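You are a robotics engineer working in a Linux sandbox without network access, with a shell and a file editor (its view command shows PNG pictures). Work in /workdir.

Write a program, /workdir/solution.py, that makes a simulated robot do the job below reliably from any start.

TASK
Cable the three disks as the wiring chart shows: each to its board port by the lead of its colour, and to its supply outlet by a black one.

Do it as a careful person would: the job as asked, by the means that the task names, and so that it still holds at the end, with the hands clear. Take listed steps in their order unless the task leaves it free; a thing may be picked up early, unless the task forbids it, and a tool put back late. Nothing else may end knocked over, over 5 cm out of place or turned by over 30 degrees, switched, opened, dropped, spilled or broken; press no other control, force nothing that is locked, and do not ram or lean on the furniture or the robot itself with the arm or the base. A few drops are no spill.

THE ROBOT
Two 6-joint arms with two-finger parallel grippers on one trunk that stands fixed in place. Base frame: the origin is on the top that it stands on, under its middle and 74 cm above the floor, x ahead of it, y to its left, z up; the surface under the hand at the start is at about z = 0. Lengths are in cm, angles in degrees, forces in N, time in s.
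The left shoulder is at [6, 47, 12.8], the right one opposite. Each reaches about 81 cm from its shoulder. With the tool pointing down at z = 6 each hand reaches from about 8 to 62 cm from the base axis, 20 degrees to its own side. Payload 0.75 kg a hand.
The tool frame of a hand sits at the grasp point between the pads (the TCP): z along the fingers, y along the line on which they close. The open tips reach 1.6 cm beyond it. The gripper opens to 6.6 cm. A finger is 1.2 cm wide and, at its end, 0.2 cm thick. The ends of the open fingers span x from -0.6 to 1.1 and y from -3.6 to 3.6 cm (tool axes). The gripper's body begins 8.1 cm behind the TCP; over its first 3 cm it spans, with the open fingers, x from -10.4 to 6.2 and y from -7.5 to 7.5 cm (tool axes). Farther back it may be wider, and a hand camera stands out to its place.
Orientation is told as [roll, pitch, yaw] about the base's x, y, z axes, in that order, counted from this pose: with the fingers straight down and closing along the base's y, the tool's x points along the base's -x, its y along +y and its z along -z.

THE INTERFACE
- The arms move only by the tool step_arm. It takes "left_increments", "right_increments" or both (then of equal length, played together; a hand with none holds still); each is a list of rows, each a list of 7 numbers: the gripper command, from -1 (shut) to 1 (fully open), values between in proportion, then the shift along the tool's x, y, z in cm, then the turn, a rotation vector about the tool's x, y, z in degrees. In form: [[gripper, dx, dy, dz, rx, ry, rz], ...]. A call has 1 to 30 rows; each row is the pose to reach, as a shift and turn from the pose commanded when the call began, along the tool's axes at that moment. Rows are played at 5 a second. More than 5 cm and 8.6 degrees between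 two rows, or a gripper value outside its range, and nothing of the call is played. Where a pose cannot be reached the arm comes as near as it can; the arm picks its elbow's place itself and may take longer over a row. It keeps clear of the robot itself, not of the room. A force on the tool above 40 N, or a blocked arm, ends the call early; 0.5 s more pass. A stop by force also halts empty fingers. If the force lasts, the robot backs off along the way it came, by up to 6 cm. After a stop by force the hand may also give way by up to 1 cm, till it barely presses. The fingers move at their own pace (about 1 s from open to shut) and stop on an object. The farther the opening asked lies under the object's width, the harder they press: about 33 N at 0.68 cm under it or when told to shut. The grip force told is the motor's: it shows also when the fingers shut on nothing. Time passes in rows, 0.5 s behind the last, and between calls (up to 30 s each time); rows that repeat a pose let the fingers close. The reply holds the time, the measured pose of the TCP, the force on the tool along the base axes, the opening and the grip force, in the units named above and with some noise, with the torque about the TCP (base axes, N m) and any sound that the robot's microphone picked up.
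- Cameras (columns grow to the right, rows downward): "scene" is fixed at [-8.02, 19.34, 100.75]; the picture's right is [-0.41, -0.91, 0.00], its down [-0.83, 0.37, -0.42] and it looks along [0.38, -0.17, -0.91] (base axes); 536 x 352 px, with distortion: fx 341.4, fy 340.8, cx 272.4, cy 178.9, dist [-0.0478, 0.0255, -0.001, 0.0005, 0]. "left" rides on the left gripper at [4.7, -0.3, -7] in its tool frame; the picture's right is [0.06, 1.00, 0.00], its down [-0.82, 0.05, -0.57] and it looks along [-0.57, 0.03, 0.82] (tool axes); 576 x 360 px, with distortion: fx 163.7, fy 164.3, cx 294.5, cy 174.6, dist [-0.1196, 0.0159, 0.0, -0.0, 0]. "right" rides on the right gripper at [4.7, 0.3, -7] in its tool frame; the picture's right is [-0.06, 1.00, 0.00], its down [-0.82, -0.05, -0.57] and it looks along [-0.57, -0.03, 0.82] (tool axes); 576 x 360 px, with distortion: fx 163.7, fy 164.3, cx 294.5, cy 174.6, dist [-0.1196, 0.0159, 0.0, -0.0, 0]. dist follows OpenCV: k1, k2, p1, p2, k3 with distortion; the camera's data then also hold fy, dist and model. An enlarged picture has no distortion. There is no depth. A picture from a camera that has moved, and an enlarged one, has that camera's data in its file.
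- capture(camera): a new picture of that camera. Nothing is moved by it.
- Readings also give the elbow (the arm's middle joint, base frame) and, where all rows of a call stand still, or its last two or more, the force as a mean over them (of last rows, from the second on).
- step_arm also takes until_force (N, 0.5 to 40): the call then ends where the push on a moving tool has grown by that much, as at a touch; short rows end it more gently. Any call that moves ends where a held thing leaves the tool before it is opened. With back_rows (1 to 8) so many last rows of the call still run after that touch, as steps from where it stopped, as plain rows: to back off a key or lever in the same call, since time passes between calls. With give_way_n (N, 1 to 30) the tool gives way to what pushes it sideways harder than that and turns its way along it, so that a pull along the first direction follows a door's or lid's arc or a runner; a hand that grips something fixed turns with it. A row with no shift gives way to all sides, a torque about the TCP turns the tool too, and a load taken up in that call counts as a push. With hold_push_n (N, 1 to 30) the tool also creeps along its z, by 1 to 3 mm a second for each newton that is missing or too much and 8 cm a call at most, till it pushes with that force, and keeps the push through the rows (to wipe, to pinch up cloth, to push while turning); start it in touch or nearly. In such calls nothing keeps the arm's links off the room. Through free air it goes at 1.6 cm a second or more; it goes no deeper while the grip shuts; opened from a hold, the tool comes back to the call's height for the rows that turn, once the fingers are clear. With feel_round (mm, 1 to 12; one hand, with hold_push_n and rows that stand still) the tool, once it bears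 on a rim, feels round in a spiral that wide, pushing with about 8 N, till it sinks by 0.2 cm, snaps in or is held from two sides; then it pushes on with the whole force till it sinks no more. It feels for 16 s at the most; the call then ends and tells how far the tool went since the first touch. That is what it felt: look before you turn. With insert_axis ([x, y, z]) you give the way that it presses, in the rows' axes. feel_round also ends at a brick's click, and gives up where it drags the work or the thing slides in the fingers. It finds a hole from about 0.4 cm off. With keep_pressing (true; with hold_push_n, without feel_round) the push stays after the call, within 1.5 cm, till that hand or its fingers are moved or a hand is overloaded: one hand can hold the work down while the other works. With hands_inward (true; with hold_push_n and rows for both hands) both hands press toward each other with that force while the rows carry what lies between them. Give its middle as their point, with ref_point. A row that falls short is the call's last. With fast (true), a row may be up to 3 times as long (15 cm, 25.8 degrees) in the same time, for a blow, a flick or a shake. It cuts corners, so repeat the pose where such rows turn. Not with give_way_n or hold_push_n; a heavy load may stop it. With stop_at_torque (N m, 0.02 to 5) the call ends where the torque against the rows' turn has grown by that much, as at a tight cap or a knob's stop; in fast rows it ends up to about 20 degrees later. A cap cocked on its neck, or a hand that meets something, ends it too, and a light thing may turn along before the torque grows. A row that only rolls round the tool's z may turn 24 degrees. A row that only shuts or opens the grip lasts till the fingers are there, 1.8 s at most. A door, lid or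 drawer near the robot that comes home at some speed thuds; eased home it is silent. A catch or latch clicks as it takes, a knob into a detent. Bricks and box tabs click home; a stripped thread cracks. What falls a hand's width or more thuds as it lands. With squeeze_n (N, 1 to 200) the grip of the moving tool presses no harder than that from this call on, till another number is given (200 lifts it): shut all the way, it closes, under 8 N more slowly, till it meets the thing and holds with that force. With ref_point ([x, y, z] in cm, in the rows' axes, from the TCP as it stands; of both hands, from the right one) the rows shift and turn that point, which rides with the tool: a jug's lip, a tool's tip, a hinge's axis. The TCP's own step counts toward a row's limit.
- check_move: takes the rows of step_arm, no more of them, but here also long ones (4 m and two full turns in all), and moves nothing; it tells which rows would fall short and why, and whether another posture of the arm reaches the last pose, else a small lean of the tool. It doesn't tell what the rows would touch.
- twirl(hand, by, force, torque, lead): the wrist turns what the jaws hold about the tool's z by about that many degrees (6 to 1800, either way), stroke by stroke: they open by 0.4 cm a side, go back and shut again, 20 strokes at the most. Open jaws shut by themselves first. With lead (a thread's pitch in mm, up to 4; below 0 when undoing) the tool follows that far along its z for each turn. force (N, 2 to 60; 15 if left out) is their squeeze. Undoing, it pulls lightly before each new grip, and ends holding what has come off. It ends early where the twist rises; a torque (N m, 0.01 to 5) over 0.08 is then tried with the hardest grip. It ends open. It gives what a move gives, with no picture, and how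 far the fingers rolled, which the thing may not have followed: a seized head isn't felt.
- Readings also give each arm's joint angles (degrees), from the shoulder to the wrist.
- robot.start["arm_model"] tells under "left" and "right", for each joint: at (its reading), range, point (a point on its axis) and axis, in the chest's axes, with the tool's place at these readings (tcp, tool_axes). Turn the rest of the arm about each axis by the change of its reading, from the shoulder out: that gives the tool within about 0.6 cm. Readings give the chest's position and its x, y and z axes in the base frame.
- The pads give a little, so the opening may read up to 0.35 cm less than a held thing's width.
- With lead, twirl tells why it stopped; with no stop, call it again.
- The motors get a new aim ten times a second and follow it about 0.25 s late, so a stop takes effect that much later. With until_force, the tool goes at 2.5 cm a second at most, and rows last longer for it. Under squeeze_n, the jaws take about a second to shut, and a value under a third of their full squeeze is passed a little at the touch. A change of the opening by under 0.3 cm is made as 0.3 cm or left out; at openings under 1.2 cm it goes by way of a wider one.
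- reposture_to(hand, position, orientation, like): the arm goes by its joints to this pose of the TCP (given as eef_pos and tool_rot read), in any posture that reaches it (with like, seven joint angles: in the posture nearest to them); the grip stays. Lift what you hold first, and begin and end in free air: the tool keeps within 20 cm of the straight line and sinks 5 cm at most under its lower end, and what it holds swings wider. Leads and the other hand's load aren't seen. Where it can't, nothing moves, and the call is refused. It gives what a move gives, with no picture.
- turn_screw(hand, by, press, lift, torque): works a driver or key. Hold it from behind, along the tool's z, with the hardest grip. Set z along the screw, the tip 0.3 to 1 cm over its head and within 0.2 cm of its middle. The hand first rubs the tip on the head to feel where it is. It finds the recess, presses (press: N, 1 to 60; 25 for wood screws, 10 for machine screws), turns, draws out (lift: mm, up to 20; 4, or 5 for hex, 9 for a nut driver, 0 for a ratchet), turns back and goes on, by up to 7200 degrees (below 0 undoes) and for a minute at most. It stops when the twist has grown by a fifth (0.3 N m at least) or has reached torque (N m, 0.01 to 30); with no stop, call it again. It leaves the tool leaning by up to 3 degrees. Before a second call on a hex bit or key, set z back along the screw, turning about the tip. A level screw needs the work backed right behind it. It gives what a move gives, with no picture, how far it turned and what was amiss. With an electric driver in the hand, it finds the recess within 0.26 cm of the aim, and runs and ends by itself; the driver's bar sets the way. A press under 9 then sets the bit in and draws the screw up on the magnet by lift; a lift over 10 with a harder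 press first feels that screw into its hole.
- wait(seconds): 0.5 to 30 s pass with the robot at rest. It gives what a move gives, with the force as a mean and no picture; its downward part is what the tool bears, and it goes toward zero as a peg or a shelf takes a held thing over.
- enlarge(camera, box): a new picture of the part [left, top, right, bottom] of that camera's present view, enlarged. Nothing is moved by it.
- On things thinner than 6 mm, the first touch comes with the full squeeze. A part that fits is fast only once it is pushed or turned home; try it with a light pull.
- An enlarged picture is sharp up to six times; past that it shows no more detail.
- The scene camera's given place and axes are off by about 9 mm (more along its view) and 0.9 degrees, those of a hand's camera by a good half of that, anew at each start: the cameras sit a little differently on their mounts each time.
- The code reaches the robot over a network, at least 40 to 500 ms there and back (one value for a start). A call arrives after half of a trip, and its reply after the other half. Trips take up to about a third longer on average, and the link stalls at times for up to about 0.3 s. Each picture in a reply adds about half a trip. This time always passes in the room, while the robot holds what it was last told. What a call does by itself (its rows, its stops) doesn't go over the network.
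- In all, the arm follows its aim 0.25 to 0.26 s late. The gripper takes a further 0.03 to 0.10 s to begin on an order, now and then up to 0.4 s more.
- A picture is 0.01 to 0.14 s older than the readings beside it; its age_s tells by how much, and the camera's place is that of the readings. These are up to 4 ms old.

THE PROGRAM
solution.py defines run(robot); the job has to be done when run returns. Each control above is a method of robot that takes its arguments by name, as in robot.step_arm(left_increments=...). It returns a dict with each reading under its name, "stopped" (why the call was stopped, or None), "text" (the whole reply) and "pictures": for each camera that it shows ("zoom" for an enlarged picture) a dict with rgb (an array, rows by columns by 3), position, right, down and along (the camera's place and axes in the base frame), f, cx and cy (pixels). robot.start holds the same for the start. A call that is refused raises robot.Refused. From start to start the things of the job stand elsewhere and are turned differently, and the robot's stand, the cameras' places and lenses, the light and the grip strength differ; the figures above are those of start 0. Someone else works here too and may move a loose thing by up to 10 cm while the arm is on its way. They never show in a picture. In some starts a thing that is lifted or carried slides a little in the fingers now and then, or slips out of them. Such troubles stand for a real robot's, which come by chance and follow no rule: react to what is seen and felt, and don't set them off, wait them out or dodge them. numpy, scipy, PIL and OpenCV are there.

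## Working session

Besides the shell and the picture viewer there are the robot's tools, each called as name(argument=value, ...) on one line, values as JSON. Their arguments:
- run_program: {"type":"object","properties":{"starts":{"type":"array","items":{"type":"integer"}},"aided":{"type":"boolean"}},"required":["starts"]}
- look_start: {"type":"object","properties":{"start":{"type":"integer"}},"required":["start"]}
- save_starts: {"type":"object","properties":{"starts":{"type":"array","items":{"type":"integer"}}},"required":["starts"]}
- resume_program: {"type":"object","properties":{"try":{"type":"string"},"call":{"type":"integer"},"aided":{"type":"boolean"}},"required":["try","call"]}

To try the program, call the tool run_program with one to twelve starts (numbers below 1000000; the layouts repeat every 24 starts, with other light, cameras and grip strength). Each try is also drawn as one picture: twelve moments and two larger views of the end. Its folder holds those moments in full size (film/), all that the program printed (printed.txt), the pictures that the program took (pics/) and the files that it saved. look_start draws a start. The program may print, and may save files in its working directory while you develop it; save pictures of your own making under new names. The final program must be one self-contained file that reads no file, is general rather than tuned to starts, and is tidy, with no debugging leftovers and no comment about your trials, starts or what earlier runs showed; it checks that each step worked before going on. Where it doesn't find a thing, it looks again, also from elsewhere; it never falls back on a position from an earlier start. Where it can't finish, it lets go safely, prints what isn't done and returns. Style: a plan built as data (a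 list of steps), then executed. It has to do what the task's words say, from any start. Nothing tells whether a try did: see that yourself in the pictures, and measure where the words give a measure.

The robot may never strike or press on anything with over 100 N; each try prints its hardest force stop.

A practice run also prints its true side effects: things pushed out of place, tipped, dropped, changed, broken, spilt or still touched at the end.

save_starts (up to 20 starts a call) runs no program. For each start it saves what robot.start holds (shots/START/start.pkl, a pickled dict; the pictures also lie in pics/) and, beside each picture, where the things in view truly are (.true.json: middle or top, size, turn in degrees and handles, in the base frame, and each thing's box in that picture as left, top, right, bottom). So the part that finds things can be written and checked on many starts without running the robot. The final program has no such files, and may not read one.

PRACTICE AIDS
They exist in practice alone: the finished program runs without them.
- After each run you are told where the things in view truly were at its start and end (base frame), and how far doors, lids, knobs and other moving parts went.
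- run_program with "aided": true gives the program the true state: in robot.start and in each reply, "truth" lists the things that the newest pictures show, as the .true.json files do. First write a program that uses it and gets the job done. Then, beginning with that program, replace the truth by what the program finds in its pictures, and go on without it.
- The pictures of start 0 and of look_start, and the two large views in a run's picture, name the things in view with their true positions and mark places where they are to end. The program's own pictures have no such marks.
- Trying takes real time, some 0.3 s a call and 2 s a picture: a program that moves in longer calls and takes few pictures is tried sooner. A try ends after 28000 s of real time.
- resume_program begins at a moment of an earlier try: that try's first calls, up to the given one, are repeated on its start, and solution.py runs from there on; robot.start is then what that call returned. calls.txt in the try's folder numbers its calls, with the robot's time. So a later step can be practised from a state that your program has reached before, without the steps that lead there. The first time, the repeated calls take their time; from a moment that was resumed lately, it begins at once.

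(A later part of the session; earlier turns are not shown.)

run_program(starts=[9,10,11,12,33,34,35,36,57,58,59,60], aided=true)

```text
start 9: the program ran to its end; ended at 169 s after 74 calls; force stops 0; side effects: rig yellow lead b is still touched; picture: runs/029_start9/film.png
truly, at the start (base frame, cm): red data lead middle [11.5, 28.4, 0.2]; red data plug middle [11.8, 18.9, 0.4], turned 107.0 degrees; red data plug middle [16.4, 20.2, 0.4], turned 107.0 degrees; black power lead middle [5.4, -18.1, 0.3]; black power plug middle [5.7, -8.6, 0.4], turned -106.0 degrees; black power plug middle [10.3, -9.9, 0.6], turned -107.0 degrees; yellow data lead middle [29.2, 30.2, 0.4]; yellow data plug middle [23.5, 22.1, 0.4], turned 168.0 degrees; yellow data plug middle [28.5, 21.0, 0.4], turned 104.0 degrees; black power lead middle [25.3, -33.0, 0.3]; black power plug middle [25.8, -23.5, 0.4], turned -108.0 degrees; black power plug middle [30.4, -25.0, 0.6], turned -108.0 degrees; blue data lead middle [36.4, 31.3, 0.3]; blue data plug middle [39.8, 22.4, 0.4], turned 130.0 degrees; blue data plug middle [43.9, 25.1, 0.4], turned 171.0 degrees; black power lead middle [37.2, -33.9, 0.3]
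truly, at the end (base frame, cm): red data lead middle [11.5, 28.4, 0.2]; red data plug middle [11.8, 18.9, 0.4], turned 107.0 degrees; red data plug middle [16.4, 20.2, 0.4], turned 107.0 degrees; black power lead middle [5.4, -18.1, 0.3]; black power plug middle [5.7, -8.6, 0.4], turned -106.0 degrees; black power plug middle [10.3, -9.9, 0.6], turned -107.0 degrees; yellow data lead middle [30.3, 24.1, 25.1]; yellow data plug middle [29.0, 24.9, 8.4], turned -103.0 degrees; yellow data plug middle [28.2, 20.6, 40.9], turned -113.0 degrees; black power lead middle [25.3, -33.0, 0.3]; black power plug middle [25.8, -23.5, 0.4], turned -108.0 degrees; black power plug middle [30.4, -25.0, 0.6], turned -108.0 degrees; blue data lead middle [31.8, 24.0, 0.3]; blue data plug middle [40.7, 22.0, 0.4], turned -21.0 degrees; blue data plug middle [40.4, 24.7, 0.6], turned -165.0 degrees; black power lead middle [37.2, -33.9, 0.3]
   SCAN t=127 real=152 cpu=15 [('redd', 0.81, 12.0, 19.0), ('redd', 0.81, 16.0, 20.0), ('yeld', 0.83, 23.0, 22.0), ('blud', 0.75, 39.0, 23.0), ('blud', 0.78, 43.0, 25.0), ('yeld', 0.82, 28.0, 21.0), ('blat', 0.69, 30.0, -25.0), ('blaw', 0.75, 26.0, -23.0), ('blat', 0.79, 10.0, -10.0), ('blaw', 0.83, 6.0, -8.0), ('blat', 0.73, 43.0, -26.0), ('blaw', 0.82, 38.0, -24.0)]
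   TRAY [29.4  -0.86  0.13] 7.25
TRUTH start 127 [('red', [12.0, 28.0, 0.0], 0.5), ('yel', [29.0, 30.0, 0.0], 0.7), ('blu', [36.0, 31.0, 0.0], 0.6)]
KEY [34.54, -7.88, 23.41, 35.53, 29.7, 23.61]
   close in 0.96 [ 0.04 -0.11  0.08 -1.58  0.1   0.52]
   close in 0.98 [ 0.03 -0.02 -0.03  0.06  0.3   0.03]
   at grasp [-0.1  -0.13 -0.14  0.46  0.06  0.16]
   hold 1.48 1.0 [ 0.04 -0.01  0.06  0.4   0.53 -0.17]
VAR 0 tilt 50 plug [27.93 21.03  0.38]
TRUTH up 152 [('red', [12.0, 28.0, 0.0], 0.5), ('yel', [30.0, 24.0, 17.0], 30.6), ('blu', [32.0, 23.0, 2.0], 3.3)]
TRUTH swept 164 [('red', [12.0, 28.0, 0.0], 0.5), ('yel', [32.0, 24.0, 17.0], 30.7), ('blu', [32.0, 24.0, 0.0], 0.7)]
TRUTH high 168 [('red', [12.0, 28.0, 0.0], 0.5), ('yel', [30.0, 24.0, 25.0], 39.5), ('blu', [32.0, 24.0, 0.0], 0.7)]

start 10: the program ran to its end; ended at 184 s after 74 calls; force stops 0; side effects: rig yellow lead b is still touched; picture: runs/029_start10/film.png
truly, at the start (base frame, cm): red data lead middle [24.5, 26.9, 0.3]; red data plug middle [17.6, 20.3, 0.4], turned 15.0 degrees; red data plug middle [21.7, 17.8, 0.4], turned 55.0 degrees; black power lead middle [10.0, -28.9, 0.3]; black power plug middle [10.1, -19.4, 0.4], turned -105.0 degrees; black power plug middle [14.7, -20.6, 0.6], turned -105.0 degrees; yellow data lead middle [30.1, 27.0, 0.3]; yellow data plug middle [29.5, 17.5, 0.4], turned 106.0 degrees; yellow data plug middle [34.2, 18.5, 0.4], turned 139.0 degrees; black power lead middle [25.4, -36.7, 0.3]; black power plug middle [23.7, -27.3, 0.4], turned -95.0 degrees; black power plug middle [28.5, -27.7, 0.6], turned -95.0 degrees; blue data lead middle [48.8, 19.5, 0.2]; blue data plug middle [49.4, 10.0, 0.4], turned 108.0 degrees; blue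 data plug middle [53.9, 11.5, 0.4], turned 108.0 degrees; black power lead middle [44.3, -42.5, 0.3]
truly, at the end (base frame, cm): red data lead middle [30.9, 23.4, 0.2]; red data plug middle [21.3, 20.2, 0.4], turned 33.0 degrees; red data plug middle [27.1, 14.2, 0.4], turned 50.0 degrees; black power lead middle [10.0, -28.9, 0.3]; black power plug middle [10.1, -19.4, 0.4], turned -105.0 degrees; black power plug middle [14.7, -20.6, 0.6], turned -105.0 degrees; yellow data lead middle [34.1, 22.3, 25.2]; yellow data plug middle [32.7, 22.5, 8.4], turned -66.0 degrees; yellow data plug middle [34.3, 17.9, 40.9], turned -79.0 degrees; black power lead middle [25.4, -36.7, 0.3]; black power plug middle [23.7, -27.3, 0.4], turned -95.0 degrees; black power plug middle [28.5, -27.7, 0.6], turned -95.0 degrees; blue data lead middle [48.8, 19.5, 0.2]; blue data plug middle [49.4, 10.0, 0.4], turned 108.0 degrees; blue data plug middle [53.9, 11.5, 0.4], turned 108.0 degrees; black power lead middle [44.3, -42.5, 0.3]
   SCAN t=138 real=164 cpu=16 [('redd', 0.85, 22.0, 18.0), ('redd', 0.77, 18.0, 20.0), ('yeld', 0.81, 30.0, 17.0), ('yeld', 0.83, 35.0, 18.0), ('blud', 0.49, 50.0, 10.0), ('blud', 0.79, 54.0, 11.0), ('blaw', 0.8, 24.0, -28.0), ('blaw', 0.74, 10.0, -20.0), ('blaw', 0.63, 39.0, -35.0), ('blat', 0.76, 29.0, -28.0), ('blat', 0.76, 15.0, -21.0), ('blat', 0.51, 44.0, -33.0)]
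   TRAY [32.58 -4.72  0.01] -0.79
TRUTH start 138 [('red', [24.0, 27.0, 0.0], 0.6), ('yel', [30.0, 27.0, 0.0], 0.6), ('blu', [49.0, 20.0, 0.0], 0.5)]
KEY [26.92, -10.79, 28.78, 33.28, 12.32, 26.19]
   close in 1.0 [-0.08  0.04  0.02 -0.43 -0.03  0.04]
   close in 0.94 [-0.    0.03 -0.02 -0.04 -0.16 -0.18]
   at grasp [-0.04  0.06 -0.07 -0.28  0.25 -0.06]
   hold 1.48 1.0 [ 0.04 -0.02  0.02  0.41  0.68 -0.18]
VAR 0 tilt 50 plug [34.3  18.17  0.33]
TRUTH up 166 [('red', [29.0, 20.0, 2.0], 3.6), ('yel', [32.0, 21.0, 17.0], 30.7), ('blu', [49.0, 20.0, 0.0], 0.5)]
TRUTH swept 179 [('red', [31.0, 23.0, 0.0], 0.5), ('yel', [34.0, 23.0, 17.0], 30.7), ('blu', [49.0, 20.0, 0.0], 0.5)]
TRUTH high 184 [('red', [31.0, 23.0, 0.0], 0.5), ('yel', [34.0, 22.0, 25.0], 39.5), ('blu', [49.0, 20.0, 0.0], 0.5)]

start 11: the program ran to its end; ended at 204 s after 78 calls; force stops 0; side effects: rig yellow lead b is still touched; picture: runs/029_start11/film.png
truly, at the start (base frame, cm): red data lead middle [20.1, 29.8, 0.2]; red data plug middle [20.4, 20.3, 0.4], turned 107.0 degrees; red data plug middle [25.0, 21.7, 0.4], turned 106.0 degrees; black power lead middle [23.6, -34.5, 0.3]; black power plug middle [20.1, -25.7, 0.4], turned -83.0 degrees; black power plug middle [24.9, -25.1, 0.6], turned -83.0 degrees; yellow data lead middle [34.7, 33.0, 0.4]; yellow data plug middle [30.7, 23.8, 0.4], turned -34.0 degrees; yellow data plug middle [35.6, 24.0, 0.4], turned 67.0 degrees; black power lead middle [33.1, -33.6, 0.3]; black power plug middle [30.4, -24.5, 0.4], turned -88.0 degrees; black power plug middle [35.2, -24.4, 0.6], turned -88.0 degrees; blue data lead middle [40.4, 33.1, 0.4]; blue data plug middle [39.7, 24.3, 0.4], turned 103.0 degrees;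 blue data plug middle [44.2, 23.8, 0.4], turned -85.0 degrees; black power lead middle [48.2, -30.0, 0.3]
truly, at the end (base frame, cm): red data lead middle [20.1, 29.8, 0.2]; red data plug middle [20.4, 20.3, 0.4], turned 107.0 degrees; red data plug middle [25.0, 21.7, 0.4], turned 106.0 degrees; black power lead middle [23.6, -34.5, 0.3]; black power plug middle [20.1, -25.7, 0.4], turned -83.0 degrees; black power plug middle [24.9, -25.1, 0.6], turned -83.0 degrees; yellow data lead middle [36.9, 27.5, 25.0]; yellow data plug middle [35.5, 28.0, 8.3], turned -90.0 degrees; yellow data plug middle [35.5, 23.6, 40.8], turned -103.0 degrees; black power lead middle [33.1, -33.6, 0.3]; black power plug middle [30.4, -24.5, 0.4], turned -88.0 degrees; black power plug middle [35.2, -24.4, 0.6], turned -88.0 degrees; blue data lead middle [37.0, 28.4, 0.3]; blue data plug middle [42.6, 21.6, 0.4], turned -61.0 degrees; blue data plug middle [45.1, 24.3, 0.5], turned 163.0 degrees; black power lead middle [48.2, -30.0, 0.3]
   SCAN t=160 real=188 cpu=16 [('redd', 0.77, 20.0, 20.0), ('redd', 0.74, 25.0, 22.0), ('yeld', 0.8, 31.0, 24.0), ('yeld', 0.81, 36.0, 24.0), ('blud', 0.76, 44.0, 24.0), ('blud', 0.75, 40.0, 24.0), ('blaw', 0.89, 20.0, -26.0), ('blat', 0.72, 25.0, -25.0), ('blaw', 0.84, 30.0, -24.0), ('blat', 0.76, 35.0, -24.0), ('blaw', 0.85, 41.0, -24.0), ('blat', 0.86, 45.0, -21.0)]
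   TRAY [28.47 -0.35  0.05] -1.08
TRUTH start 160 [('red', [20.0, 30.0, 0.0], 0.5), ('yel', [35.0, 33.0, 0.0], 0.8), ('blu', [40.0, 33.0, 0.0], 0.6)]
KEY [33.48, -11.64, 23.39, 28.54, 21.09, 31.11]
   close in 1.0 [ 0.16 -0.04 -0.11  0.33 -0.55  0.38]
   close in 1.0 [-0.03 -0.04 -0.03  0.09 -0.04 -0.12]
   at grasp [-0.04  0.13 -0.07 -0.22  0.04  0.03]
   hold 1.47 1.0 [ 0.02 -0.01  0.01  0.31  0.43  0.11]
VAR 0 tilt 50 plug [35.39 24.04  0.43]
TRUTH up 186 [('red', [20.0, 30.0, 0.0], 0.5), ('yel', [36.0, 27.0, 17.0], 30.5), ('blu', [34.0, 26.0, 2.0], 4.0)]
TRUTH swept 199 [('red', [20.0, 30.0, 0.0], 0.5), ('yel', [38.0, 28.0, 17.0], 30.6), ('blu', [37.0, 28.0, 0.0], 0.7)]
TRUTH high 203 [('red', [20.0, 30.0, 0.0], 0.5), ('yel', [37.0, 28.0, 25.0], 39.4), ('blu', [37.0, 28.0, 0.0], 0.7)]

start 12: the program ran to its end; ended at 181 s after 74 calls; force stops 0; side effects: rig yellow lead b is still touched; picture: runs/029_start12/film.png
truly, at the start (base frame, cm): red data lead middle [25.9, 27.8, 0.4]; red data plug middle [22.2, 18.8, 0.4], turned -58.0 degrees; red data plug middle [26.8, 18.6, 0.4], turned 91.0 degrees; black power lead middle [22.3, -40.2, 0.3]; black power plug middle [23.0, -30.7, 0.4], turned -109.0 degrees; black power plug middle [27.6, -32.3, 0.6], turned -109.0 degrees; yellow data lead middle [31.9, 27.8, 0.4]; yellow data plug middle [31.7, 18.7, 0.4], turned 105.0 degrees; yellow data plug middle [36.5, 19.1, 0.4], turned 143.0 degrees; black power lead middle [32.8, -36.8, 0.3]; black power plug middle [30.6, -27.6, 0.4], turned -90.0 degrees; black power plug middle [35.0, -27.6, 0.6], turned -95.0 degrees; blue data lead middle [41.1, 23.7, 0.2]; blue data plug middle [41.6, 14.2, 0.4], turned 108.0 degrees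; blue data plug middle [46.2, 15.7, 0.4], turned 108.0 degrees; black power lead middle [39.8, -38.5, 0.4]
truly, at the end (base frame, cm): red data lead middle [30.9, 20.8, 9.8]; red data plug middle [26.4, 19.0, 1.4], turned 41.0 degrees; red data plug middle [29.4, 18.4, 1.5], turned 39.0 degrees; black power lead middle [22.3, -40.2, 0.3]; black power plug middle [23.0, -30.7, 0.4], turned -109.0 degrees; black power plug middle [27.6, -32.3, 0.6], turned -109.0 degrees; yellow data lead middle [35.1, 21.1, 24.8]; yellow data plug middle [32.5, 18.8, 8.2], turned -68.0 degrees; yellow data plug middle [36.8, 18.2, 40.9], turned -76.0 degrees; black power lead middle [32.8, -36.8, 0.3]; black power plug middle [30.6, -27.6, 0.4], turned -90.0 degrees; black power plug middle [35.0, -27.6, 0.6], turned -95.0 degrees; blue data lead middle [41.1, 23.7, 0.2]; blue data plug middle [41.6, 14.2, 0.4], turned 108.0 degrees; blue data plug middle [46.2, 15.7, 0.4], turned 108.0 degrees; black power lead middle [39.8, -38.5, 0.4]
   SCAN t=135 real=160 cpu=15 [('redd', 0.67, 26.0, 19.0), ('redd', 0.81, 21.0, 19.0), ('yeld', 0.8, 31.0, 19.0), ('yeld', 0.74, 36.0, 19.0), ('blud', 0.78, 41.0, 15.0), ('blud', 0.79, 45.0, 16.0), ('blat', 0.74, 27.0, -32.0), ('blaw', 0.82, 23.0, -30.0), ('blaw', 0.85, 42.0, -29.0), ('blat', 0.89, 35.0, -27.0), ('blaw', 0.76, 31.0, -27.0), ('blat', 0.79, 46.0, -31.0)]
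   TRAY [33.51 -6.98  0.06] 4.55
TRUTH start 135 [('red', [26.0, 28.0, 0.0], 0.9), ('yel', [32.0, 28.0, 0.0], 0.7), ('blu', [41.0, 24.0, 0.0], 0.5)]
KEY [32.51, -14.16, 23.51, 31.99, 15.31, 27.0]
   close in 0.99 [-0.14  0.21  0.05 -1.8  -0.06  0.62]
   close in 1.0 [ 0.1   0.02  0.01  0.09  0.1  -0.36]
   at grasp [-0.11 -0.18 -0.06 -0.08  0.19  0.02]
   hold 1.48 1.0 [ 0.01 -0.    0.09  0.09  0.92 -0.26]
VAR 0 tilt 50 plug [35.68 19.1   0.33]
TRUTH up 163 [('red', [31.0, 21.0, 7.0], 12.6), ('yel', [35.0, 21.0, 16.0], 30.4), ('blu', [41.0, 24.0, 0.0], 0.5)]
TRUTH swept 176 [('red', [33.0, 24.0, 5.0], 10.9), ('yel', [37.0, 24.0, 17.0], 30.8), ('blu', [41.0, 24.0, 0.0], 0.5)]
TRUTH high 180 [('red', [31.0, 21.0, 10.0], 16.2), ('yel', [35.0, 21.0, 25.0], 39.5), ('blu', [41.0, 24.0, 0.0], 0.5)]

start 33: the program ran to its end; ended at 170 s after 75 calls; force stops 0; side effects: rig yellow lead a is still touched; picture: runs/029_start33/film.png
truly, at the start (base frame, cm): red data lead middle [11.5, 28.4, 0.2]; red data plug middle [11.8, 18.9, 0.4], turned 107.0 degrees; red data plug middle [16.4, 20.2, 0.4], turned 107.0 degrees; black power lead middle [5.4, -18.1, 0.3]; black power plug middle [5.7, -8.6, 0.4], turned -106.0 degrees; black power plug middle [10.3, -9.9, 0.6], turned -107.0 degrees; yellow data lead middle [29.2, 30.2, 0.4]; yellow data plug middle [23.5, 22.1, 0.4], turned 168.0 degrees; yellow data plug middle [28.5, 21.0, 0.4], turned 104.0 degrees; black power lead middle [25.3, -33.0, 0.3]; black power plug middle [25.8, -23.5, 0.4], turned -108.0 degrees; black power plug middle [30.4, -25.0, 0.6], turned -108.0 degrees; blue data lead middle [36.4, 31.3, 0.3]; blue data plug middle [39.8, 22.4, 0.4], turned 130.0 degrees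; blue data plug middle [43.9, 25.1, 0.4], turned 171.0 degrees; black power lead middle [37.2, -33.9, 0.3]
truly, at the end (base frame, cm): red data lead middle [11.5, 28.4, 0.2]; red data plug middle [11.8, 18.9, 0.4], turned 107.0 degrees; red data plug middle [16.4, 20.2, 0.4], turned 107.0 degrees; black power lead middle [5.4, -18.1, 0.3]; black power plug middle [5.7, -8.6, 0.4], turned -106.0 degrees; black power plug middle [10.3, -9.9, 0.6], turned -107.0 degrees; yellow data lead middle [25.7, 25.3, 25.1]; yellow data plug middle [23.1, 21.9, 41.1], turned -113.0 degrees; yellow data plug middle [29.0, 25.0, 8.4], turned -117.0 degrees; black power lead middle [25.3, -33.0, 0.3]; black power plug middle [25.8, -23.5, 0.4], turned -108.0 degrees; black power plug middle [30.4, -25.0, 0.6], turned -108.0 degrees; blue data lead middle [32.9, 24.9, 5.9]; blue data plug middle [39.1, 20.6, 1.0], turned 167.0 degrees; blue data plug middle [41.3, 24.7, 0.8], turned 166.0 degrees; black power lead middle [37.2, -33.9, 0.3]
   SCAN t=126 real=160 cpu=16 [('redd', 0.75, 16.0, 20.0), ('redd', 0.79, 11.0, 19.0), ('yeld', 0.82, 28.0, 21.0), ('yeld', 0.78, 23.0, 22.0), ('blud', 0.77, 43.0, 25.0), ('blud', 0.61, 39.0, 23.0), ('blat', 0.77, 30.0, -25.0), ('blaw', 0.77, 26.0, -23.0), ('blat', 0.81, 10.0, -10.0), ('blaw', 0.85, 6.0, -8.0), ('blat', 0.77, 43.0, -26.0), ('blaw', 0.86, 38.0, -24.0)]
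   TRAY [29.33 -0.85  0.09] 7.37
TRUTH start 126 [('red', [12.0, 28.0, 0.0], 0.5), ('yel', [29.0, 30.0, 0.0], 0.7), ('blu', [36.0, 31.0, 0.0], 0.6)]
KEY [28.93, -2.57, 23.37, 29.9, 19.05, 28.45]
   close in 0.92 [-0.   -0.03 -0.   -0.7  -0.44  0.3 ]
   close in 0.94 [-0.   -0.02 -0.01  0.06  0.04  0.43]
   at grasp [ 0.14  0.01  0.01  0.1   0.05 -0.05]
   hold 1.47 0.96 [ 0.01 -0.   -0.03  0.29  0.28  0.22]
VAR 1 tilt 50 plug [22.89 22.38  0.29]
TRUTH up 149 [('red', [12.0, 28.0, 0.0], 0.5), ('yel', [26.0, 26.0, 11.0], 23.9), ('blu', [32.0, 26.0, 3.0], 5.4)]
TRUTH swept 164 [('red', [12.0, 28.0, 0.0], 0.5), ('yel', [23.0, 28.0, 12.0], 23.7), ('blu', [32.0, 26.0, 1.0], 2.5)]
TRUTH high 169 [('red', [12.0, 28.0, 0.0], 0.5), ('yel', [26.0, 25.0, 25.0], 39.7), ('blu', [33.0, 25.0, 6.0], 10.4)]

start 34: the program ran to its end; ended at 175 s after 75 calls; force stops 0; side effects: rig yellow lead b is still touched; picture: runs/029_start34/film.png
truly, at the start (base frame, cm): red data lead middle [24.5, 26.9, 0.3]; red data plug middle [17.6, 20.3, 0.4], turned 15.0 degrees; red data plug middle [21.7, 17.8, 0.4], turned 55.0 degrees; black power lead middle [10.0, -28.9, 0.3]; black power plug middle [10.1, -19.4, 0.4], turned -105.0 degrees; black power plug middle [14.7, -20.6, 0.6], turned -105.0 degrees; yellow data lead middle [30.1, 27.0, 0.3]; yellow data plug middle [29.5, 17.5, 0.4], turned 106.0 degrees; yellow data plug middle [34.2, 18.5, 0.4], turned 139.0 degrees; black power lead middle [25.4, -36.7, 0.3]; black power plug middle [23.7, -27.3, 0.4], turned -95.0 degrees; black power plug middle [28.5, -27.7, 0.6], turned -95.0 degrees; blue data lead middle [48.8, 19.5, 0.2]; blue data plug middle [49.4, 10.0, 0.4], turned 108.0 degrees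; blue data plug middle [53.9, 11.5, 0.4], turned 108.0 degrees; black power lead middle [44.3, -42.5, 0.3]
truly, at the end (base frame, cm): red data lead middle [31.7, 23.1, 6.4]; red data plug middle [22.8, 20.7, 1.1], turned -65.0 degrees; red data plug middle [28.3, 18.0, 3.1], turned -37.0 degrees; black power lead middle [10.0, -28.9, 0.3]; black power plug middle [10.1, -19.4, 0.4], turned -105.0 degrees; black power plug middle [14.7, -20.6, 0.6], turned -105.0 degrees; yellow data lead middle [33.1, 21.4, 24.7]; yellow data plug middle [31.4, 21.3, 7.7], turned -42.0 degrees; yellow data plug middle [34.5, 18.0, 40.9], turned -79.0 degrees; black power lead middle [25.4, -36.7, 0.3]; black power plug middle [23.7, -27.3, 0.4], turned -95.0 degrees; black power plug middle [28.5, -27.7, 0.6], turned -95.0 degrees; blue data lead middle [48.8, 19.5, 0.2]; blue data plug middle [49.4, 10.0, 0.4], turned 108.0 degrees; blue data plug middle [53.9, 11.5, 0.4], turned 108.0 degrees; black power lead middle [44.3, -42.5, 0.3]
   SCAN t=129 real=157 cpu=16 [('redd', 0.84, 22.0, 18.0), ('redd', 0.84, 18.0, 20.0), ('yeld', 0.79, 30.0, 17.0), ('yeld', 0.83, 35.0, 18.0), ('blud', 0.47, 50.0, 10.0), ('blud', 0.77, 54.0, 11.0), ('blaw', 0.75, 10.0, -20.0), ('blaw', 0.67, 39.0, -35.0), ('blat', 0.61, 44.0, -33.0), ('blat', 0.69, 29.0, -28.0), ('blaw', 0.85, 24.0, -28.0), ('blat', 0.78, 15.0, -21.0)]
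   TRAY [32.62 -4.72  0.01] -0.85
TRUTH start 129 [('red', [24.0, 27.0, 0.0], 0.6), ('yel', [30.0, 27.0, 0.0], 0.6), ('blu', [49.0, 20.0, 0.0], 0.5)]
KEY [33.38, -11.9, 23.46, 31.89, 15.54, 23.5]
   close in 0.99 [-0.12  0.08  0.05 -0.64 -0.46  0.57]
   close in 0.94 [ 0.06  0.01 -0.02  0.03 -0.01 -0.53]
   at grasp [-0.04 -0.07 -0.08  0.22  0.29  0.17]
   hold 1.48 1.0 [ 0.02 -0.02  0.02  0.38  0.56  0.46]
VAR 1 tilt 50 plug [34.45 18.25  0.28]
TRUTH up 154 [('red', [27.0, 24.0, 2.0], 2.8), ('yel', [32.0, 23.0, 11.0], 23.9), ('blu', [49.0, 20.0, 0.0], 0.5)]
TRUTH swept 170 [('red', [30.0, 24.0, 1.0], 1.9), ('yel', [32.0, 25.0, 12.0], 23.7), ('blu', [49.0, 20.0, 0.0], 0.5)]
TRUTH high 175 [('red', [32.0, 23.0, 6.0], 10.6), ('yel', [33.0, 21.0, 25.0], 39.6), ('blu', [49.0, 20.0, 0.0], 0.5)]

start 35: the program ran to its end; ended at 220 s after 79 calls; force stops 0; side effects: rig yellow lead b is still touched; picture: runs/029_start35/film.png
truly, at the start (base frame, cm): red data lead middle [20.1, 29.8, 0.2]; red data plug middle [20.4, 20.3, 0.4], turned 107.0 degrees; red data plug middle [25.0, 21.7, 0.4], turned 106.0 degrees; black power lead middle [23.6, -34.5, 0.3]; black power plug middle [20.1, -25.7, 0.4], turned -83.0 degrees; black power plug middle [24.9, -25.1, 0.6], turned -83.0 degrees; yellow data lead middle [34.7, 33.0, 0.4]; yellow data plug middle [30.7, 23.8, 0.4], turned -34.0 degrees; yellow data plug middle [35.6, 24.0, 0.4], turned 67.0 degrees; black power lead middle [33.1, -33.6, 0.3]; black power plug middle [30.4, -24.5, 0.4], turned -88.0 degrees; black power plug middle [35.2, -24.4, 0.6], turned -88.0 degrees; blue data lead middle [40.4, 33.1, 0.4]; blue data plug middle [39.7, 24.3, 0.4], turned 103.0 degrees;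 blue data plug middle [44.2, 23.8, 0.4], turned -85.0 degrees; black power lead middle [48.2, -30.0, 0.3]
truly, at the end (base frame, cm): red data lead middle [20.1, 29.8, 0.2]; red data plug middle [20.4, 20.3, 0.4], turned 107.0 degrees; red data plug middle [25.0, 21.7, 0.4], turned 106.0 degrees; black power lead middle [23.6, -34.5, 0.3]; black power plug middle [20.1, -25.7, 0.4], turned -83.0 degrees; black power plug middle [24.9, -25.1, 0.6], turned -83.0 degrees; yellow data lead middle [35.9, 27.8, 24.8]; yellow data plug middle [34.1, 28.9, 7.9], turned -97.0 degrees; yellow data plug middle [35.4, 23.8, 40.7], turned -102.0 degrees; black power lead middle [33.1, -33.6, 0.3]; black power plug middle [30.4, -24.5, 0.4], turned -88.0 degrees; black power plug middle [35.2, -24.4, 0.6], turned -88.0 degrees; blue data lead middle [37.6, 27.6, 5.7]; blue data plug middle [42.4, 21.7, 0.9], turned -23.0 degrees; blue data plug middle [44.1, 24.6, 0.8], turned -13.0 degrees; black power lead middle [48.2, -30.0, 0.3]
   SCAN t=170 real=191 cpu=16 [('redd', 0.82, 21.0, 20.0), ('redd', 0.75, 25.0, 22.0), ('yeld', 0.85, 31.0, 24.0), ('yeld', 0.84, 36.0, 24.0), ('blud', 0.79, 44.0, 24.0), ('blud', 0.79, 40.0, 24.0), ('blaw', 0.84, 20.0, -25.0), ('blat', 0.66, 25.0, -25.0), ('blaw', 0.84, 30.0, -24.0), ('blat', 0.77, 35.0, -24.0), ('blaw', 0.87, 41.0, -24.0), ('blat', 0.88, 45.0, -21.0)]
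   TRAY [28.5  -0.35  0.04] -1.17
TRUTH start 170 [('red', [20.0, 30.0, 0.0], 0.5), ('yel', [35.0, 33.0, 0.0], 0.8), ('blu', [40.0, 33.0, 0.0], 0.6)]
KEY [34.3, -9.12, 23.4, 29.54, 19.61, 26.21]
   close in 1.0 [ 0.13 -0.01 -0.08 -0.08 -0.02  0.26]
   close in 1.0 [-0.01  0.01 -0.02  0.05  0.27  0.2 ]
   at grasp [ 0.06 -0.06  0.02  0.04 -0.21 -0.4 ]
   hold 1.47 1.0 [ 0.01  0.01 -0.03  0.04  0.28  0.11]
VAR 1 tilt 50 plug [35.39 24.2   0.39]
TRUTH up 196 [('red', [20.0, 30.0, 0.0], 0.5), ('yel', [36.0, 29.0, 12.0], 23.7), ('blu', [40.0, 30.0, 5.0], 9.7)]
TRUTH swept 213 [('red', [20.0, 30.0, 0.0], 0.5), ('yel', [37.0, 30.0, 13.0], 23.7), ('blu', [36.0, 28.0, 2.0], 3.2)]
TRUTH high 219 [('red', [20.0, 30.0, 0.0], 0.5), ('yel', [36.0, 28.0, 25.0], 39.3), ('blu', [38.0, 28.0, 6.0], 10.2)]

start 36: the program ran to its end; ended at 183 s after 75 calls; force stops 0; side effects: rig yellow lead b is still touched; picture: runs/029_start36/film.png
truly, at the start (base frame, cm): red data lead middle [25.9, 27.8, 0.4]; red data plug middle [22.2, 18.8, 0.4], turned -58.0 degrees; red data plug middle [26.8, 18.6, 0.4], turned 91.0 degrees; black power lead middle [22.3, -40.2, 0.3]; black power plug middle [23.0, -30.7, 0.4], turned -109.0 degrees; black power plug middle [27.6, -32.3, 0.6], turned -109.0 degrees; yellow data lead middle [31.9, 27.8, 0.4]; yellow data plug middle [31.7, 18.7, 0.4], turned 105.0 degrees; yellow data plug middle [36.5, 19.1, 0.4], turned 143.0 degrees; black power lead middle [32.8, -36.8, 0.3]; black power plug middle [30.6, -27.6, 0.4], turned -90.0 degrees; black power plug middle [35.0, -27.6, 0.6], turned -95.0 degrees; blue data lead middle [41.1, 23.7, 0.2]; blue data plug middle [41.6, 14.2, 0.4], turned 108.0 degrees; blue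 data plug middle [46.2, 15.7, 0.4], turned 108.0 degrees; black power lead middle [39.8, -38.5, 0.4]
truly, at the end (base frame, cm): red data lead middle [30.8, 20.4, 9.8]; red data plug middle [27.1, 17.7, 1.4], turned 59.0 degrees; red data plug middle [29.4, 17.8, 1.5], turned 55.0 degrees; black power lead middle [22.3, -40.2, 0.3]; black power plug middle [23.0, -30.7, 0.4], turned -109.0 degrees; black power plug middle [27.6, -32.3, 0.6], turned -109.0 degrees; yellow data lead middle [35.0, 21.4, 24.7]; yellow data plug middle [32.7, 19.0, 8.2], turned -63.0 degrees; yellow data plug middle [36.4, 18.5, 40.7], turned -76.0 degrees; black power lead middle [32.8, -36.8, 0.3]; black power plug middle [30.6, -27.6, 0.4], turned -90.0 degrees; black power plug middle [35.0, -27.6, 0.6], turned -95.0 degrees; blue data lead middle [41.1, 23.7, 0.2]; blue data plug middle [41.6, 14.2, 0.4], turned 108.0 degrees; blue data plug middle [46.2, 15.7, 0.4], turned 108.0 degrees; black power lead middle [39.8, -38.5, 0.4]
   SCAN t=134 real=149 cpu=15 [('redd', 0.79, 21.0, 19.0), ('redd', 0.8, 26.0, 19.0), ('yeld', 0.8, 31.0, 19.0), ('yeld', 0.8, 36.0, 19.0), ('blud', 0.76, 41.0, 15.0), ('blud', 0.77, 45.0, 16.0), ('blaw', 0.76, 30.0, -27.0), ('blat', 0.7, 27.0, -32.0), ('blaw', 0.82, 23.0, -30.0), ('blaw', 0.87, 42.0, -29.0), ('blat', 0.86, 35.0, -27.0), ('blat', 0.8, 46.0, -31.0)]
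   TRAY [33.49 -6.97  0.02] 4.68
TRUTH start 134 [('red', [26.0, 28.0, 0.0], 0.9), ('yel', [32.0, 28.0, 0.0], 0.7), ('blu', [41.0, 24.0, 0.0], 0.5)]
KEY [32.15, -15.0, 23.54, 32.72, 13.69, 28.0]
   close in 1.0 [-0.15  0.21  0.08 -1.72 -0.38  0.09]
   close in 1.0 [ 0.05  0.02  0.03 -0.    0.15  0.08]
   at grasp [-0.01  0.03 -0.06 -0.44 -0.18  0.06]
   hold 1.48 1.0 [ 0.06  0.01  0.05 -0.01  0.98  0.06]
VAR 1 tilt 50 plug [35.33 19.29  0.18]
TRUTH up 160 [('red', [31.0, 24.0, 4.0], 8.3), ('yel', [35.0, 23.0, 11.0], 23.6), ('blu', [41.0, 24.0, 0.0], 0.5)]
TRUTH swept 177 [('red', [31.0, 26.0, 5.0], 9.2), ('yel', [35.0, 26.0, 13.0], 23.8), ('blu', [41.0, 24.0, 0.0], 0.5)]
TRUTH high 183 [('red', [31.0, 20.0, 10.0], 16.2), ('yel', [35.0, 21.0, 25.0], 39.4), ('blu', [41.0, 24.0, 0.0], 0.5)]

start 57: the program ran to its end; ended at 196 s after 74 calls; force stops 0; side effects: rig yellow lead b is still touched; picture: runs/029_start57/film.png
truly, at the start (base frame, cm): red data lead middle [11.5, 28.4, 0.2]; red data plug middle [11.8, 18.9, 0.4], turned 107.0 degrees; red data plug middle [16.4, 20.2, 0.4], turned 107.0 degrees; black power lead middle [5.4, -18.1, 0.3]; black power plug middle [5.7, -8.6, 0.4], turned -106.0 degrees; black power plug middle [10.3, -9.9, 0.6], turned -107.0 degrees; yellow data lead middle [29.2, 30.2, 0.4]; yellow data plug middle [23.5, 22.1, 0.4], turned 168.0 degrees; yellow data plug middle [28.5, 21.0, 0.4], turned 104.0 degrees; black power lead middle [25.3, -33.0, 0.3]; black power plug middle [25.8, -23.5, 0.4], turned -108.0 degrees; black power plug middle [30.4, -25.0, 0.6], turned -108.0 degrees; blue data lead middle [36.4, 31.3, 0.3]; blue data plug middle [39.8, 22.4, 0.4], turned 130.0 degrees; blue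 data plug middle [43.9, 25.1, 0.4], turned 171.0 degrees; black power lead middle [37.2, -33.9, 0.3]
truly, at the end (base frame, cm): red data lead middle [11.5, 28.4, 0.2]; red data plug middle [11.8, 18.9, 0.4], turned 107.0 degrees; red data plug middle [16.4, 20.2, 0.4], turned 112.0 degrees; black power lead middle [5.4, -18.1, 0.3]; black power plug middle [5.7, -8.6, 0.4], turned -106.0 degrees; black power plug middle [10.3, -9.9, 0.6], turned -107.0 degrees; yellow data lead middle [30.6, 24.2, 25.3]; yellow data plug middle [29.5, 25.1, 8.6], turned -103.0 degrees; yellow data plug middle [28.3, 20.6, 41.1], turned -113.0 degrees; black power lead middle [25.3, -33.0, 0.3]; black power plug middle [25.8, -23.5, 0.4], turned -108.0 degrees; black power plug middle [30.4, -25.0, 0.6], turned -108.0 degrees; blue data lead middle [31.6, 23.4, 0.3]; blue data plug middle [40.6, 22.1, 0.4], turned -17.0 degrees; blue data plug middle [40.2, 24.8, 0.6], turned -161.0 degrees; black power lead middle [37.2, -33.9, 0.3]
   SCAN t=150 real=178 cpu=16 [('redd', 0.8, 12.0, 19.0), ('redd', 0.78, 16.0, 20.0), ('yeld', 0.82, 23.0, 22.0), ('blud', 0.72, 39.0, 23.0), ('blud', 0.77, 44.0, 25.0), ('yeld', 0.76, 28.0, 21.0), ('blat', 0.73, 30.0, -25.0), ('blaw', 0.76, 26.0, -23.0), ('blat', 0.79, 10.0, -10.0), ('blaw', 0.81, 6.0, -8.0), ('blat', 0.73, 43.0, -26.0), ('blaw', 0.83, 38.0, -24.0)]
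   TRAY [29.34 -0.82  0.1 ] 7.34
TRUTH start 150 [('red', [12.0, 28.0, 0.0], 0.5), ('yel', [29.0, 30.0, 0.0], 0.7), ('blu', [36.0, 31.0, 0.0], 0.6)]
KEY [28.88, -3.06, 23.38, 33.4, 25.23, 27.31]
   close in 0.95 [ 0.06 -0.05  0.05 -1.04  0.23  0.48]
   close in 0.94 [ 0.01 -0.02  0.01  0.09  0.16  0.04]
   at grasp [-0.01 -0.05 -0.13 -0.19 -0.19 -0.39]
   hold 1.48 1.0 [ 0.03  0.01 -0.03  0.03  0.4   0.23]
VAR 2 tilt 50 plug [27.86 21.26  0.39]
TRUTH up 178 [('red', [12.0, 28.0, 0.0], 0.5), ('yel', [30.0, 24.0, 17.0], 30.8), ('blu', [32.0, 23.0, 2.0], 3.3)]
TRUTH swept 189 [('red', [12.0, 28.0, 0.0], 0.5), ('yel', [30.0, 25.0, 17.0], 30.5), ('blu', [32.0, 23.0, 0.0], 0.7)]
TRUTH high 194 [('red', [12.0, 28.0, 0.0], 0.5), ('yel', [31.0, 24.0, 25.0], 39.7), ('blu', [32.0, 23.0, 0.0], 0.7)]

start 58: the program ran to its end; ended at 174 s after 74 calls; force stops 0; side effects: rig yellow lead b is still touched; picture: runs/029_start58/film.png
truly, at the start (base frame, cm): red data lead middle [24.5, 26.9, 0.3]; red data plug middle [17.6, 20.3, 0.4], turned 15.0 degrees; red data plug middle [21.7, 17.8, 0.4], turned 55.0 degrees; black power plug middle [14.7, -20.6, 0.6], turned -105.0 degrees; yellow data lead middle [30.1, 27.0, 0.3]; yellow data plug middle [29.5, 17.5, 0.4], turned 106.0 degrees; yellow data plug middle [34.2, 18.5, 0.4], turned 139.0 degrees; black power lead middle [25.4, -36.7, 0.3]; black power plug middle [23.7, -27.3, 0.4], turned -95.0 degrees; black power plug middle [28.5, -27.7, 0.6], turned -95.0 degrees; blue data lead middle [48.8, 19.5, 0.2]; blue data plug middle [49.4, 10.0, 0.4], turned 108.0 degrees; blue data plug middle [53.9, 11.5, 0.4], turned 108.0 degrees; black power lead middle [44.3, -42.5, 0.3]; black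 power plug middle [39.0, -34.6, 0.4], turned -71.0 degrees; black power plug middle [43.5, -33.0, 0.6], turned -71.0 degrees
truly, at the end (base frame, cm): red data lead middle [31.7, 24.1, 0.2]; red data plug middle [22.5, 20.2, 0.4], turned 38.0 degrees; red data plug middle [27.3, 15.8, 0.4], turned 48.0 degrees; black power lead middle [10.0, -28.9, 0.3]; black power plug middle [10.1, -19.4, 0.4], turned -105.0 degrees; black power plug middle [14.7, -20.6, 0.6], turned -105.0 degrees; yellow data lead middle [34.1, 22.4, 25.1]; yellow data plug middle [32.7, 22.6, 8.4], turned -67.0 degrees; yellow data plug middle [34.4, 18.1, 40.9], turned -79.0 degrees; black power lead middle [25.4, -36.7, 0.3]; black power plug middle [23.7, -27.3, 0.4], turned -95.0 degrees; black power plug middle [28.5, -27.7, 0.6], turned -95.0 degrees; blue data lead middle [48.8, 19.5, 0.2]; blue data plug middle [49.4, 10.0, 0.4], turned 108.0 degrees; blue data plug middle [53.9, 11.5, 0.4], turned 108.0 degrees; black power lead middle [44.3, -42.5, 0.3]
   SCAN t=133 real=158 cpu=16 [('redd', 0.83, 22.0, 18.0), ('redd', 0.83, 18.0, 20.0), ('yeld', 0.8, 30.0, 17.0), ('yeld', 0.83, 35.0, 18.0), ('blud', 0.47, 50.0, 10.0), ('blud', 0.76, 54.0, 11.0), ('blaw', 0.68, 39.0, -35.0), ('blat', 0.75, 29.0, -28.0), ('blaw', 0.83, 24.0, -27.0), ('blat', 0.81, 15.0, -21.0), ('blaw', 0.79, 10.0, -19.0), ('blat', 0.64, 44.0, -33.0)]
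   TRAY [32.58 -4.68  0.03] -0.82
TRUTH start 133 [('red', [24.0, 27.0, 0.0], 0.6), ('yel', [30.0, 27.0, 0.0], 0.6), ('blu', [49.0, 20.0, 0.0], 0.5)]
KEY [32.44, -14.18, 23.51, 32.31, 14.56, 23.5]
   close in 1.0 [-0.07  0.14  0.07 -0.89 -0.43  0.43]
   close in 0.95 [ 0.03 -0.01  0.    0.05 -0.15 -0.5 ]
   at grasp [ 0.04 -0.04  0.05  0.2  -0.1  -0.03]
   hold 1.49 1.0 [-0.01 -0.01 -0.    0.17  0.5  -0.23]
VAR 2 tilt 50 plug [34.34 18.26  0.31]
TRUTH up 160 [('red', [29.0, 20.0, 2.0], 3.6), ('yel', [32.0, 21.0, 17.0], 30.7), ('blu', [49.0, 20.0, 0.0], 0.5)]
TRUTH swept 170 [('red', [31.0, 25.0, 2.0], 3.4), ('yel', [34.0, 23.0, 18.0], 31.0), ('blu', [49.0, 20.0, 0.0], 0.5)]
TRUTH high 174 [('red', [32.0, 24.0, 0.0], 0.5), ('yel', [34.0, 22.0, 25.0], 39.6), ('blu', [49.0, 20.0, 0.0], 0.5)]

start 59: the program ran to its end; ended at 227 s after 78 calls; force stops 0; side effects: rig yellow lead b is still touched; picture: runs/029_start59/film.png
truly, at the start (base frame, cm): red data lead middle [20.1, 29.8, 0.2]; red data plug middle [20.4, 20.3, 0.4], turned 107.0 degrees; red data plug middle [25.0, 21.7, 0.4], turned 106.0 degrees; black power lead middle [23.6, -34.5, 0.3]; black power plug middle [20.1, -25.7, 0.4], turned -83.0 degrees; black power plug middle [24.9, -25.1, 0.6], turned -83.0 degrees; yellow data lead middle [34.7, 33.0, 0.4]; yellow data plug middle [30.7, 23.8, 0.4], turned -34.0 degrees; yellow data plug middle [35.6, 24.0, 0.4], turned 67.0 degrees; black power lead middle [33.1, -33.6, 0.3]; black power plug middle [30.4, -24.5, 0.4], turned -88.0 degrees; black power plug middle [35.2, -24.4, 0.6], turned -88.0 degrees; blue data lead middle [40.4, 33.1, 0.4]; blue data plug middle [39.7, 24.3, 0.4], turned 103.0 degrees; blue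 data plug middle [44.2, 23.8, 0.4], turned -85.0 degrees; black power lead middle [48.2, -30.0, 0.3]
truly, at the end (base frame, cm): red data lead middle [20.1, 29.8, 0.2]; red data plug middle [20.4, 20.3, 0.4], turned 107.0 degrees; red data plug middle [25.0, 21.7, 0.4], turned 106.0 degrees; black power lead middle [23.6, -34.5, 0.3]; black power plug middle [20.1, -25.7, 0.4], turned -83.0 degrees; black power plug middle [24.9, -25.1, 0.6], turned -83.0 degrees; yellow data lead middle [37.2, 27.4, 25.0]; yellow data plug middle [36.0, 28.0, 8.3], turned -91.0 degrees; yellow data plug middle [35.5, 23.5, 40.7], turned -102.0 degrees; black power lead middle [33.1, -33.6, 0.3]; black power plug middle [30.4, -24.5, 0.4], turned -88.0 degrees; black power plug middle [35.2, -24.4, 0.6], turned -88.0 degrees; blue data lead middle [34.4, 26.4, 0.3]; blue data plug middle [41.8, 22.0, 0.4], turned -41.0 degrees; blue data plug middle [43.5, 24.6, 0.6], turned 177.0 degrees; black power lead middle [48.2, -30.0, 0.3]
   SCAN t=180 real=202 cpu=16 [('redd', 0.8, 21.0, 20.0), ('redd', 0.79, 25.0, 22.0), ('yeld', 0.83, 31.0, 24.0), ('yeld', 0.81, 36.0, 24.0), ('blud', 0.79, 44.0, 24.0), ('blud', 0.78, 40.0, 24.0), ('blat', 0.81, 25.0, -25.0), ('blaw', 0.89, 20.0, -26.0), ('blat', 0.84, 35.0, -24.0), ('blaw', 0.85, 30.0, -24.0), ('blaw', 0.85, 41.0, -24.0), ('blat', 0.85, 45.0, -21.0)]
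   TRAY [28.5  -0.31  0.05] -1.13
TRUTH start 180 [('red', [20.0, 30.0, 0.0], 0.5), ('yel', [35.0, 33.0, 0.0], 0.8), ('blu', [40.0, 33.0, 0.0], 0.6)]
KEY [34.63, -7.59, 23.33, 34.97, 23.08, 23.49]
   close in 0.99 [ 0.15 -0.03 -0.06  0.72  0.04  0.98]
   close in 1.0 [-0.01 -0.02 -0.03  0.12  0.15  0.63]
   at grasp [ 0.02 -0.   -0.14  0.14  0.18 -0.01]
   hold 1.47 1.0 [0.07 0.02 0.09 0.01 0.27 0.47]
VAR 2 tilt 50 plug [35.37 24.01  0.4 ]
TRUTH up 209 [('red', [20.0, 30.0, 0.0], 0.5), ('yel', [36.0, 27.0, 17.0], 30.4), ('blu', [34.0, 26.0, 2.0], 4.0)]
TRUTH swept 220 [('red', [20.0, 30.0, 0.0], 0.5), ('yel', [36.0, 28.0, 17.0], 30.5), ('blu', [34.0, 26.0, 0.0], 0.7)]
TRUTH high 225 [('red', [20.0, 30.0, 0.0], 0.5), ('yel', [37.0, 27.0, 25.0], 39.4), ('blu', [34.0, 26.0, 0.0], 0.7)]

start 60: the program ran to its end; ended at 181 s after 74 calls; force stops 0; side effects: rig yellow lead b is still touched; picture: runs/029_start60/film.png
truly, at the start (base frame, cm): red data lead middle [25.9, 27.8, 0.4]; red data plug middle [22.2, 18.8, 0.4], turned -58.0 degrees; red data plug middle [26.8, 18.6, 0.4], turned 91.0 degrees; black power lead middle [22.3, -40.2, 0.3]; black power plug middle [23.0, -30.7, 0.4], turned -109.0 degrees; black power plug middle [27.6, -32.3, 0.6], turned -109.0 degrees; yellow data lead middle [31.9, 27.8, 0.4]; yellow data plug middle [31.7, 18.7, 0.4], turned 105.0 degrees; yellow data plug middle [36.5, 19.1, 0.4], turned 143.0 degrees; black power lead middle [32.8, -36.8, 0.3]; black power plug middle [30.6, -27.6, 0.4], turned -90.0 degrees; black power plug middle [35.0, -27.6, 0.6], turned -95.0 degrees; blue data lead middle [41.1, 23.7, 0.2]; blue data plug middle [41.6, 14.2, 0.4], turned 108.0 degrees; blue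 data plug middle [46.2, 15.7, 0.4], turned 108.0 degrees; black power lead middle [39.8, -38.5, 0.4]
truly, at the end (base frame, cm): red data lead middle [30.6, 21.1, 9.7]; red data plug middle [25.8, 19.2, 1.4], turned 42.0 degrees; red data plug middle [29.6, 18.5, 1.5], turned 43.0 degrees; black power lead middle [22.3, -40.2, 0.3]; black power plug middle [23.0, -30.7, 0.4], turned -109.0 degrees; black power plug middle [27.6, -32.3, 0.6], turned -109.0 degrees; yellow data lead middle [35.0, 21.5, 24.8]; yellow data plug middle [32.6, 19.3, 8.2], turned -67.0 degrees; yellow data plug middle [36.7, 18.6, 40.8], turned -76.0 degrees; black power lead middle [32.8, -36.8, 0.3]; black power plug middle [30.6, -27.6, 0.4], turned -90.0 degrees; black power plug middle [35.0, -27.6, 0.6], turned -95.0 degrees; blue data lead middle [41.1, 23.7, 0.2]; blue data plug middle [41.6, 14.2, 0.4], turned 108.0 degrees; blue data plug middle [46.2, 15.7, 0.4], turned 108.0 degrees; black power lead middle [39.8, -38.5, 0.4]
   SCAN t=137 real=156 cpu=15 [('redd', 0.78, 21.0, 19.0), ('redd', 0.61, 26.0, 19.0), ('yeld', 0.77, 31.0, 19.0), ('yeld', 0.76, 36.0, 20.0), ('blud', 0.75, 41.0, 15.0), ('blud', 0.76, 45.0, 16.0), ('blaw', 0.79, 23.0, -31.0), ('blat', 0.75, 27.0, -32.0), ('blat', 0.74, 47.0, -31.0), ('blaw', 0.83, 42.0, -29.0), ('blat', 0.87, 35.0, -27.0), ('blaw', 0.75, 30.0, -27.0)]
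   TRAY [33.45 -6.95  0.04] 4.74
TRUTH start 137 [('red', [26.0, 28.0, 0.0], 0.9), ('yel', [32.0, 28.0, 0.0], 0.7), ('blu', [41.0, 24.0, 0.0], 0.5)]
KEY [33.13, -12.64, 23.51, 27.44, 9.55, 28.64]
   close in 1.0 [-0.11  0.15  0.08  1.79 -0.67  0.62]
   close in 0.97 [ 0.03 -0.    0.02  0.23 -0.19 -0.47]
   at grasp [-0.05 -0.05 -0.02 -0.45  0.36 -0.45]
   hold 1.47 1.0 [-0.    0.    0.03 -0.09  0.54  0.05]
VAR 2 tilt 50 plug [35.46 19.32  0.27]
TRUTH up 165 [('red', [31.0, 21.0, 7.0], 12.8), ('yel', [35.0, 21.0, 17.0], 30.6), ('blu', [41.0, 24.0, 0.0], 0.5)]
TRUTH swept 176 [('red', [33.0, 24.0, 5.0], 10.4), ('yel', [37.0, 24.0, 17.0], 31.2), ('blu', [41.0, 24.0, 0.0], 0.5)]
TRUTH high 180 [('red', [31.0, 21.0, 10.0], 16.2), ('yel', [35.0, 22.0, 25.0], 39.4), ('blu', [41.0, 24.0, 0.0], 0.5)]
```

```bash
cd /workdir && ls runs/029_start12 runs/029_start12/pics | tail -20; ls runs/029_start12/film; cat vw.py l4.sh mont.py
```

```text
073_zoom.json
073_zoom.png
075_zoom.json
075_zoom.png
076_scene.json
076_scene.png
080_zoom.json
080_zoom.png
082_zoom.json
082_zoom.png
085_zoom.json
085_zoom.png
088_scene.json
088_scene.png
092_scene.json
092_scene.png
095_scene.json
095_scene.png
096_zoom.json
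096_zoom.png
00_0s.png
01_12s.png
02_29s.png
03_42s.png
04_59s.png
05_77s.png
06_100s.png
07_113s.png
08_137s.png
09_163s.png
10_176s.png
11_181s.png
from dev import *
d=sys.argv[1]; n=int(d.split('start')[1]); o,body,pics=load_log(d,n)
def items(p):
    e=p.e; K={'data':DATA,'wide':WIDE,'thick':THICK}
    return ([(K[e['kind']],inverse(p.camera)@e['place'])] if 'kind' in e else [])+([(TRAY,inverse(p.camera)@e['tray'])] if 'tray' in e else [])
if len(sys.argv)==2: print(' | '.join(f'{i} {p.tag} {p.side[0]}' for i,p in enumerate(pics)))
else:
    ids=eval(sys.argv[2]); sc=float(sys.argv[3]) if len(sys.argv)>3 else 0.7
    mont([lab(cv2.resize(overlay(pics[i],items(pics[i]),1.0,0.7),None,fx=sc,fy=sc,interpolation=cv2.INTER_AREA),f'{i} {pics[i].tag} {pics[i].side[0]}') for i in ids],cols=int(1620//(576*sc)))
#!/bin/sh
cd /workdir; python3 -c "
import cv2,glob,sys
from mont import mont
fs=sorted(glob.glob('runs/$1/pics/*.png'))[-${2:-4}:]
mont([cv2.resize(((cv2.imread(f)/255.)**0.6*255).astype('uint8'),(${3:-700},int(${3:-700}*0.64))) for f in fs],cols=${4:-2})"
import sys,cv2,numpy as np
def mont(files,out='v/a.png',cols=3,scale=1.0,label=True):
    ims=[cv2.imread(f) if isinstance(f,str) else f for f in files]
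    ims=[cv2.resize(i,None,fx=scale,fy=scale,interpolation=cv2.INTER_CUBIC if scale>1 else cv2.INTER_AREA) for i in ims]
    H=max(i.shape[0] for i in ims); W=max(i.shape[1] for i in ims)
    rows=(len(ims)+cols-1)//cols
    M=np.zeros((rows*H,cols*W,3),np.uint8)
    for k,i in enumerate(ims):
        M[k//cols*H:k//cols*H+i.shape[0],k%cols*W:k%cols*W+i.shape[1]]=i
        if label and isinstance(files[k],str): cv2.putText(M,files[k].split('/')[-1][:-4],(k%cols*W+3,k//cols*H+14),0,0.45,(255,0,255),1)
    cv2.imwrite(out,M)
if __name__=='__main__':
    mont(sys.argv[3:],cols=int(sys.argv[1]),scale=float(sys.argv[2]))
```

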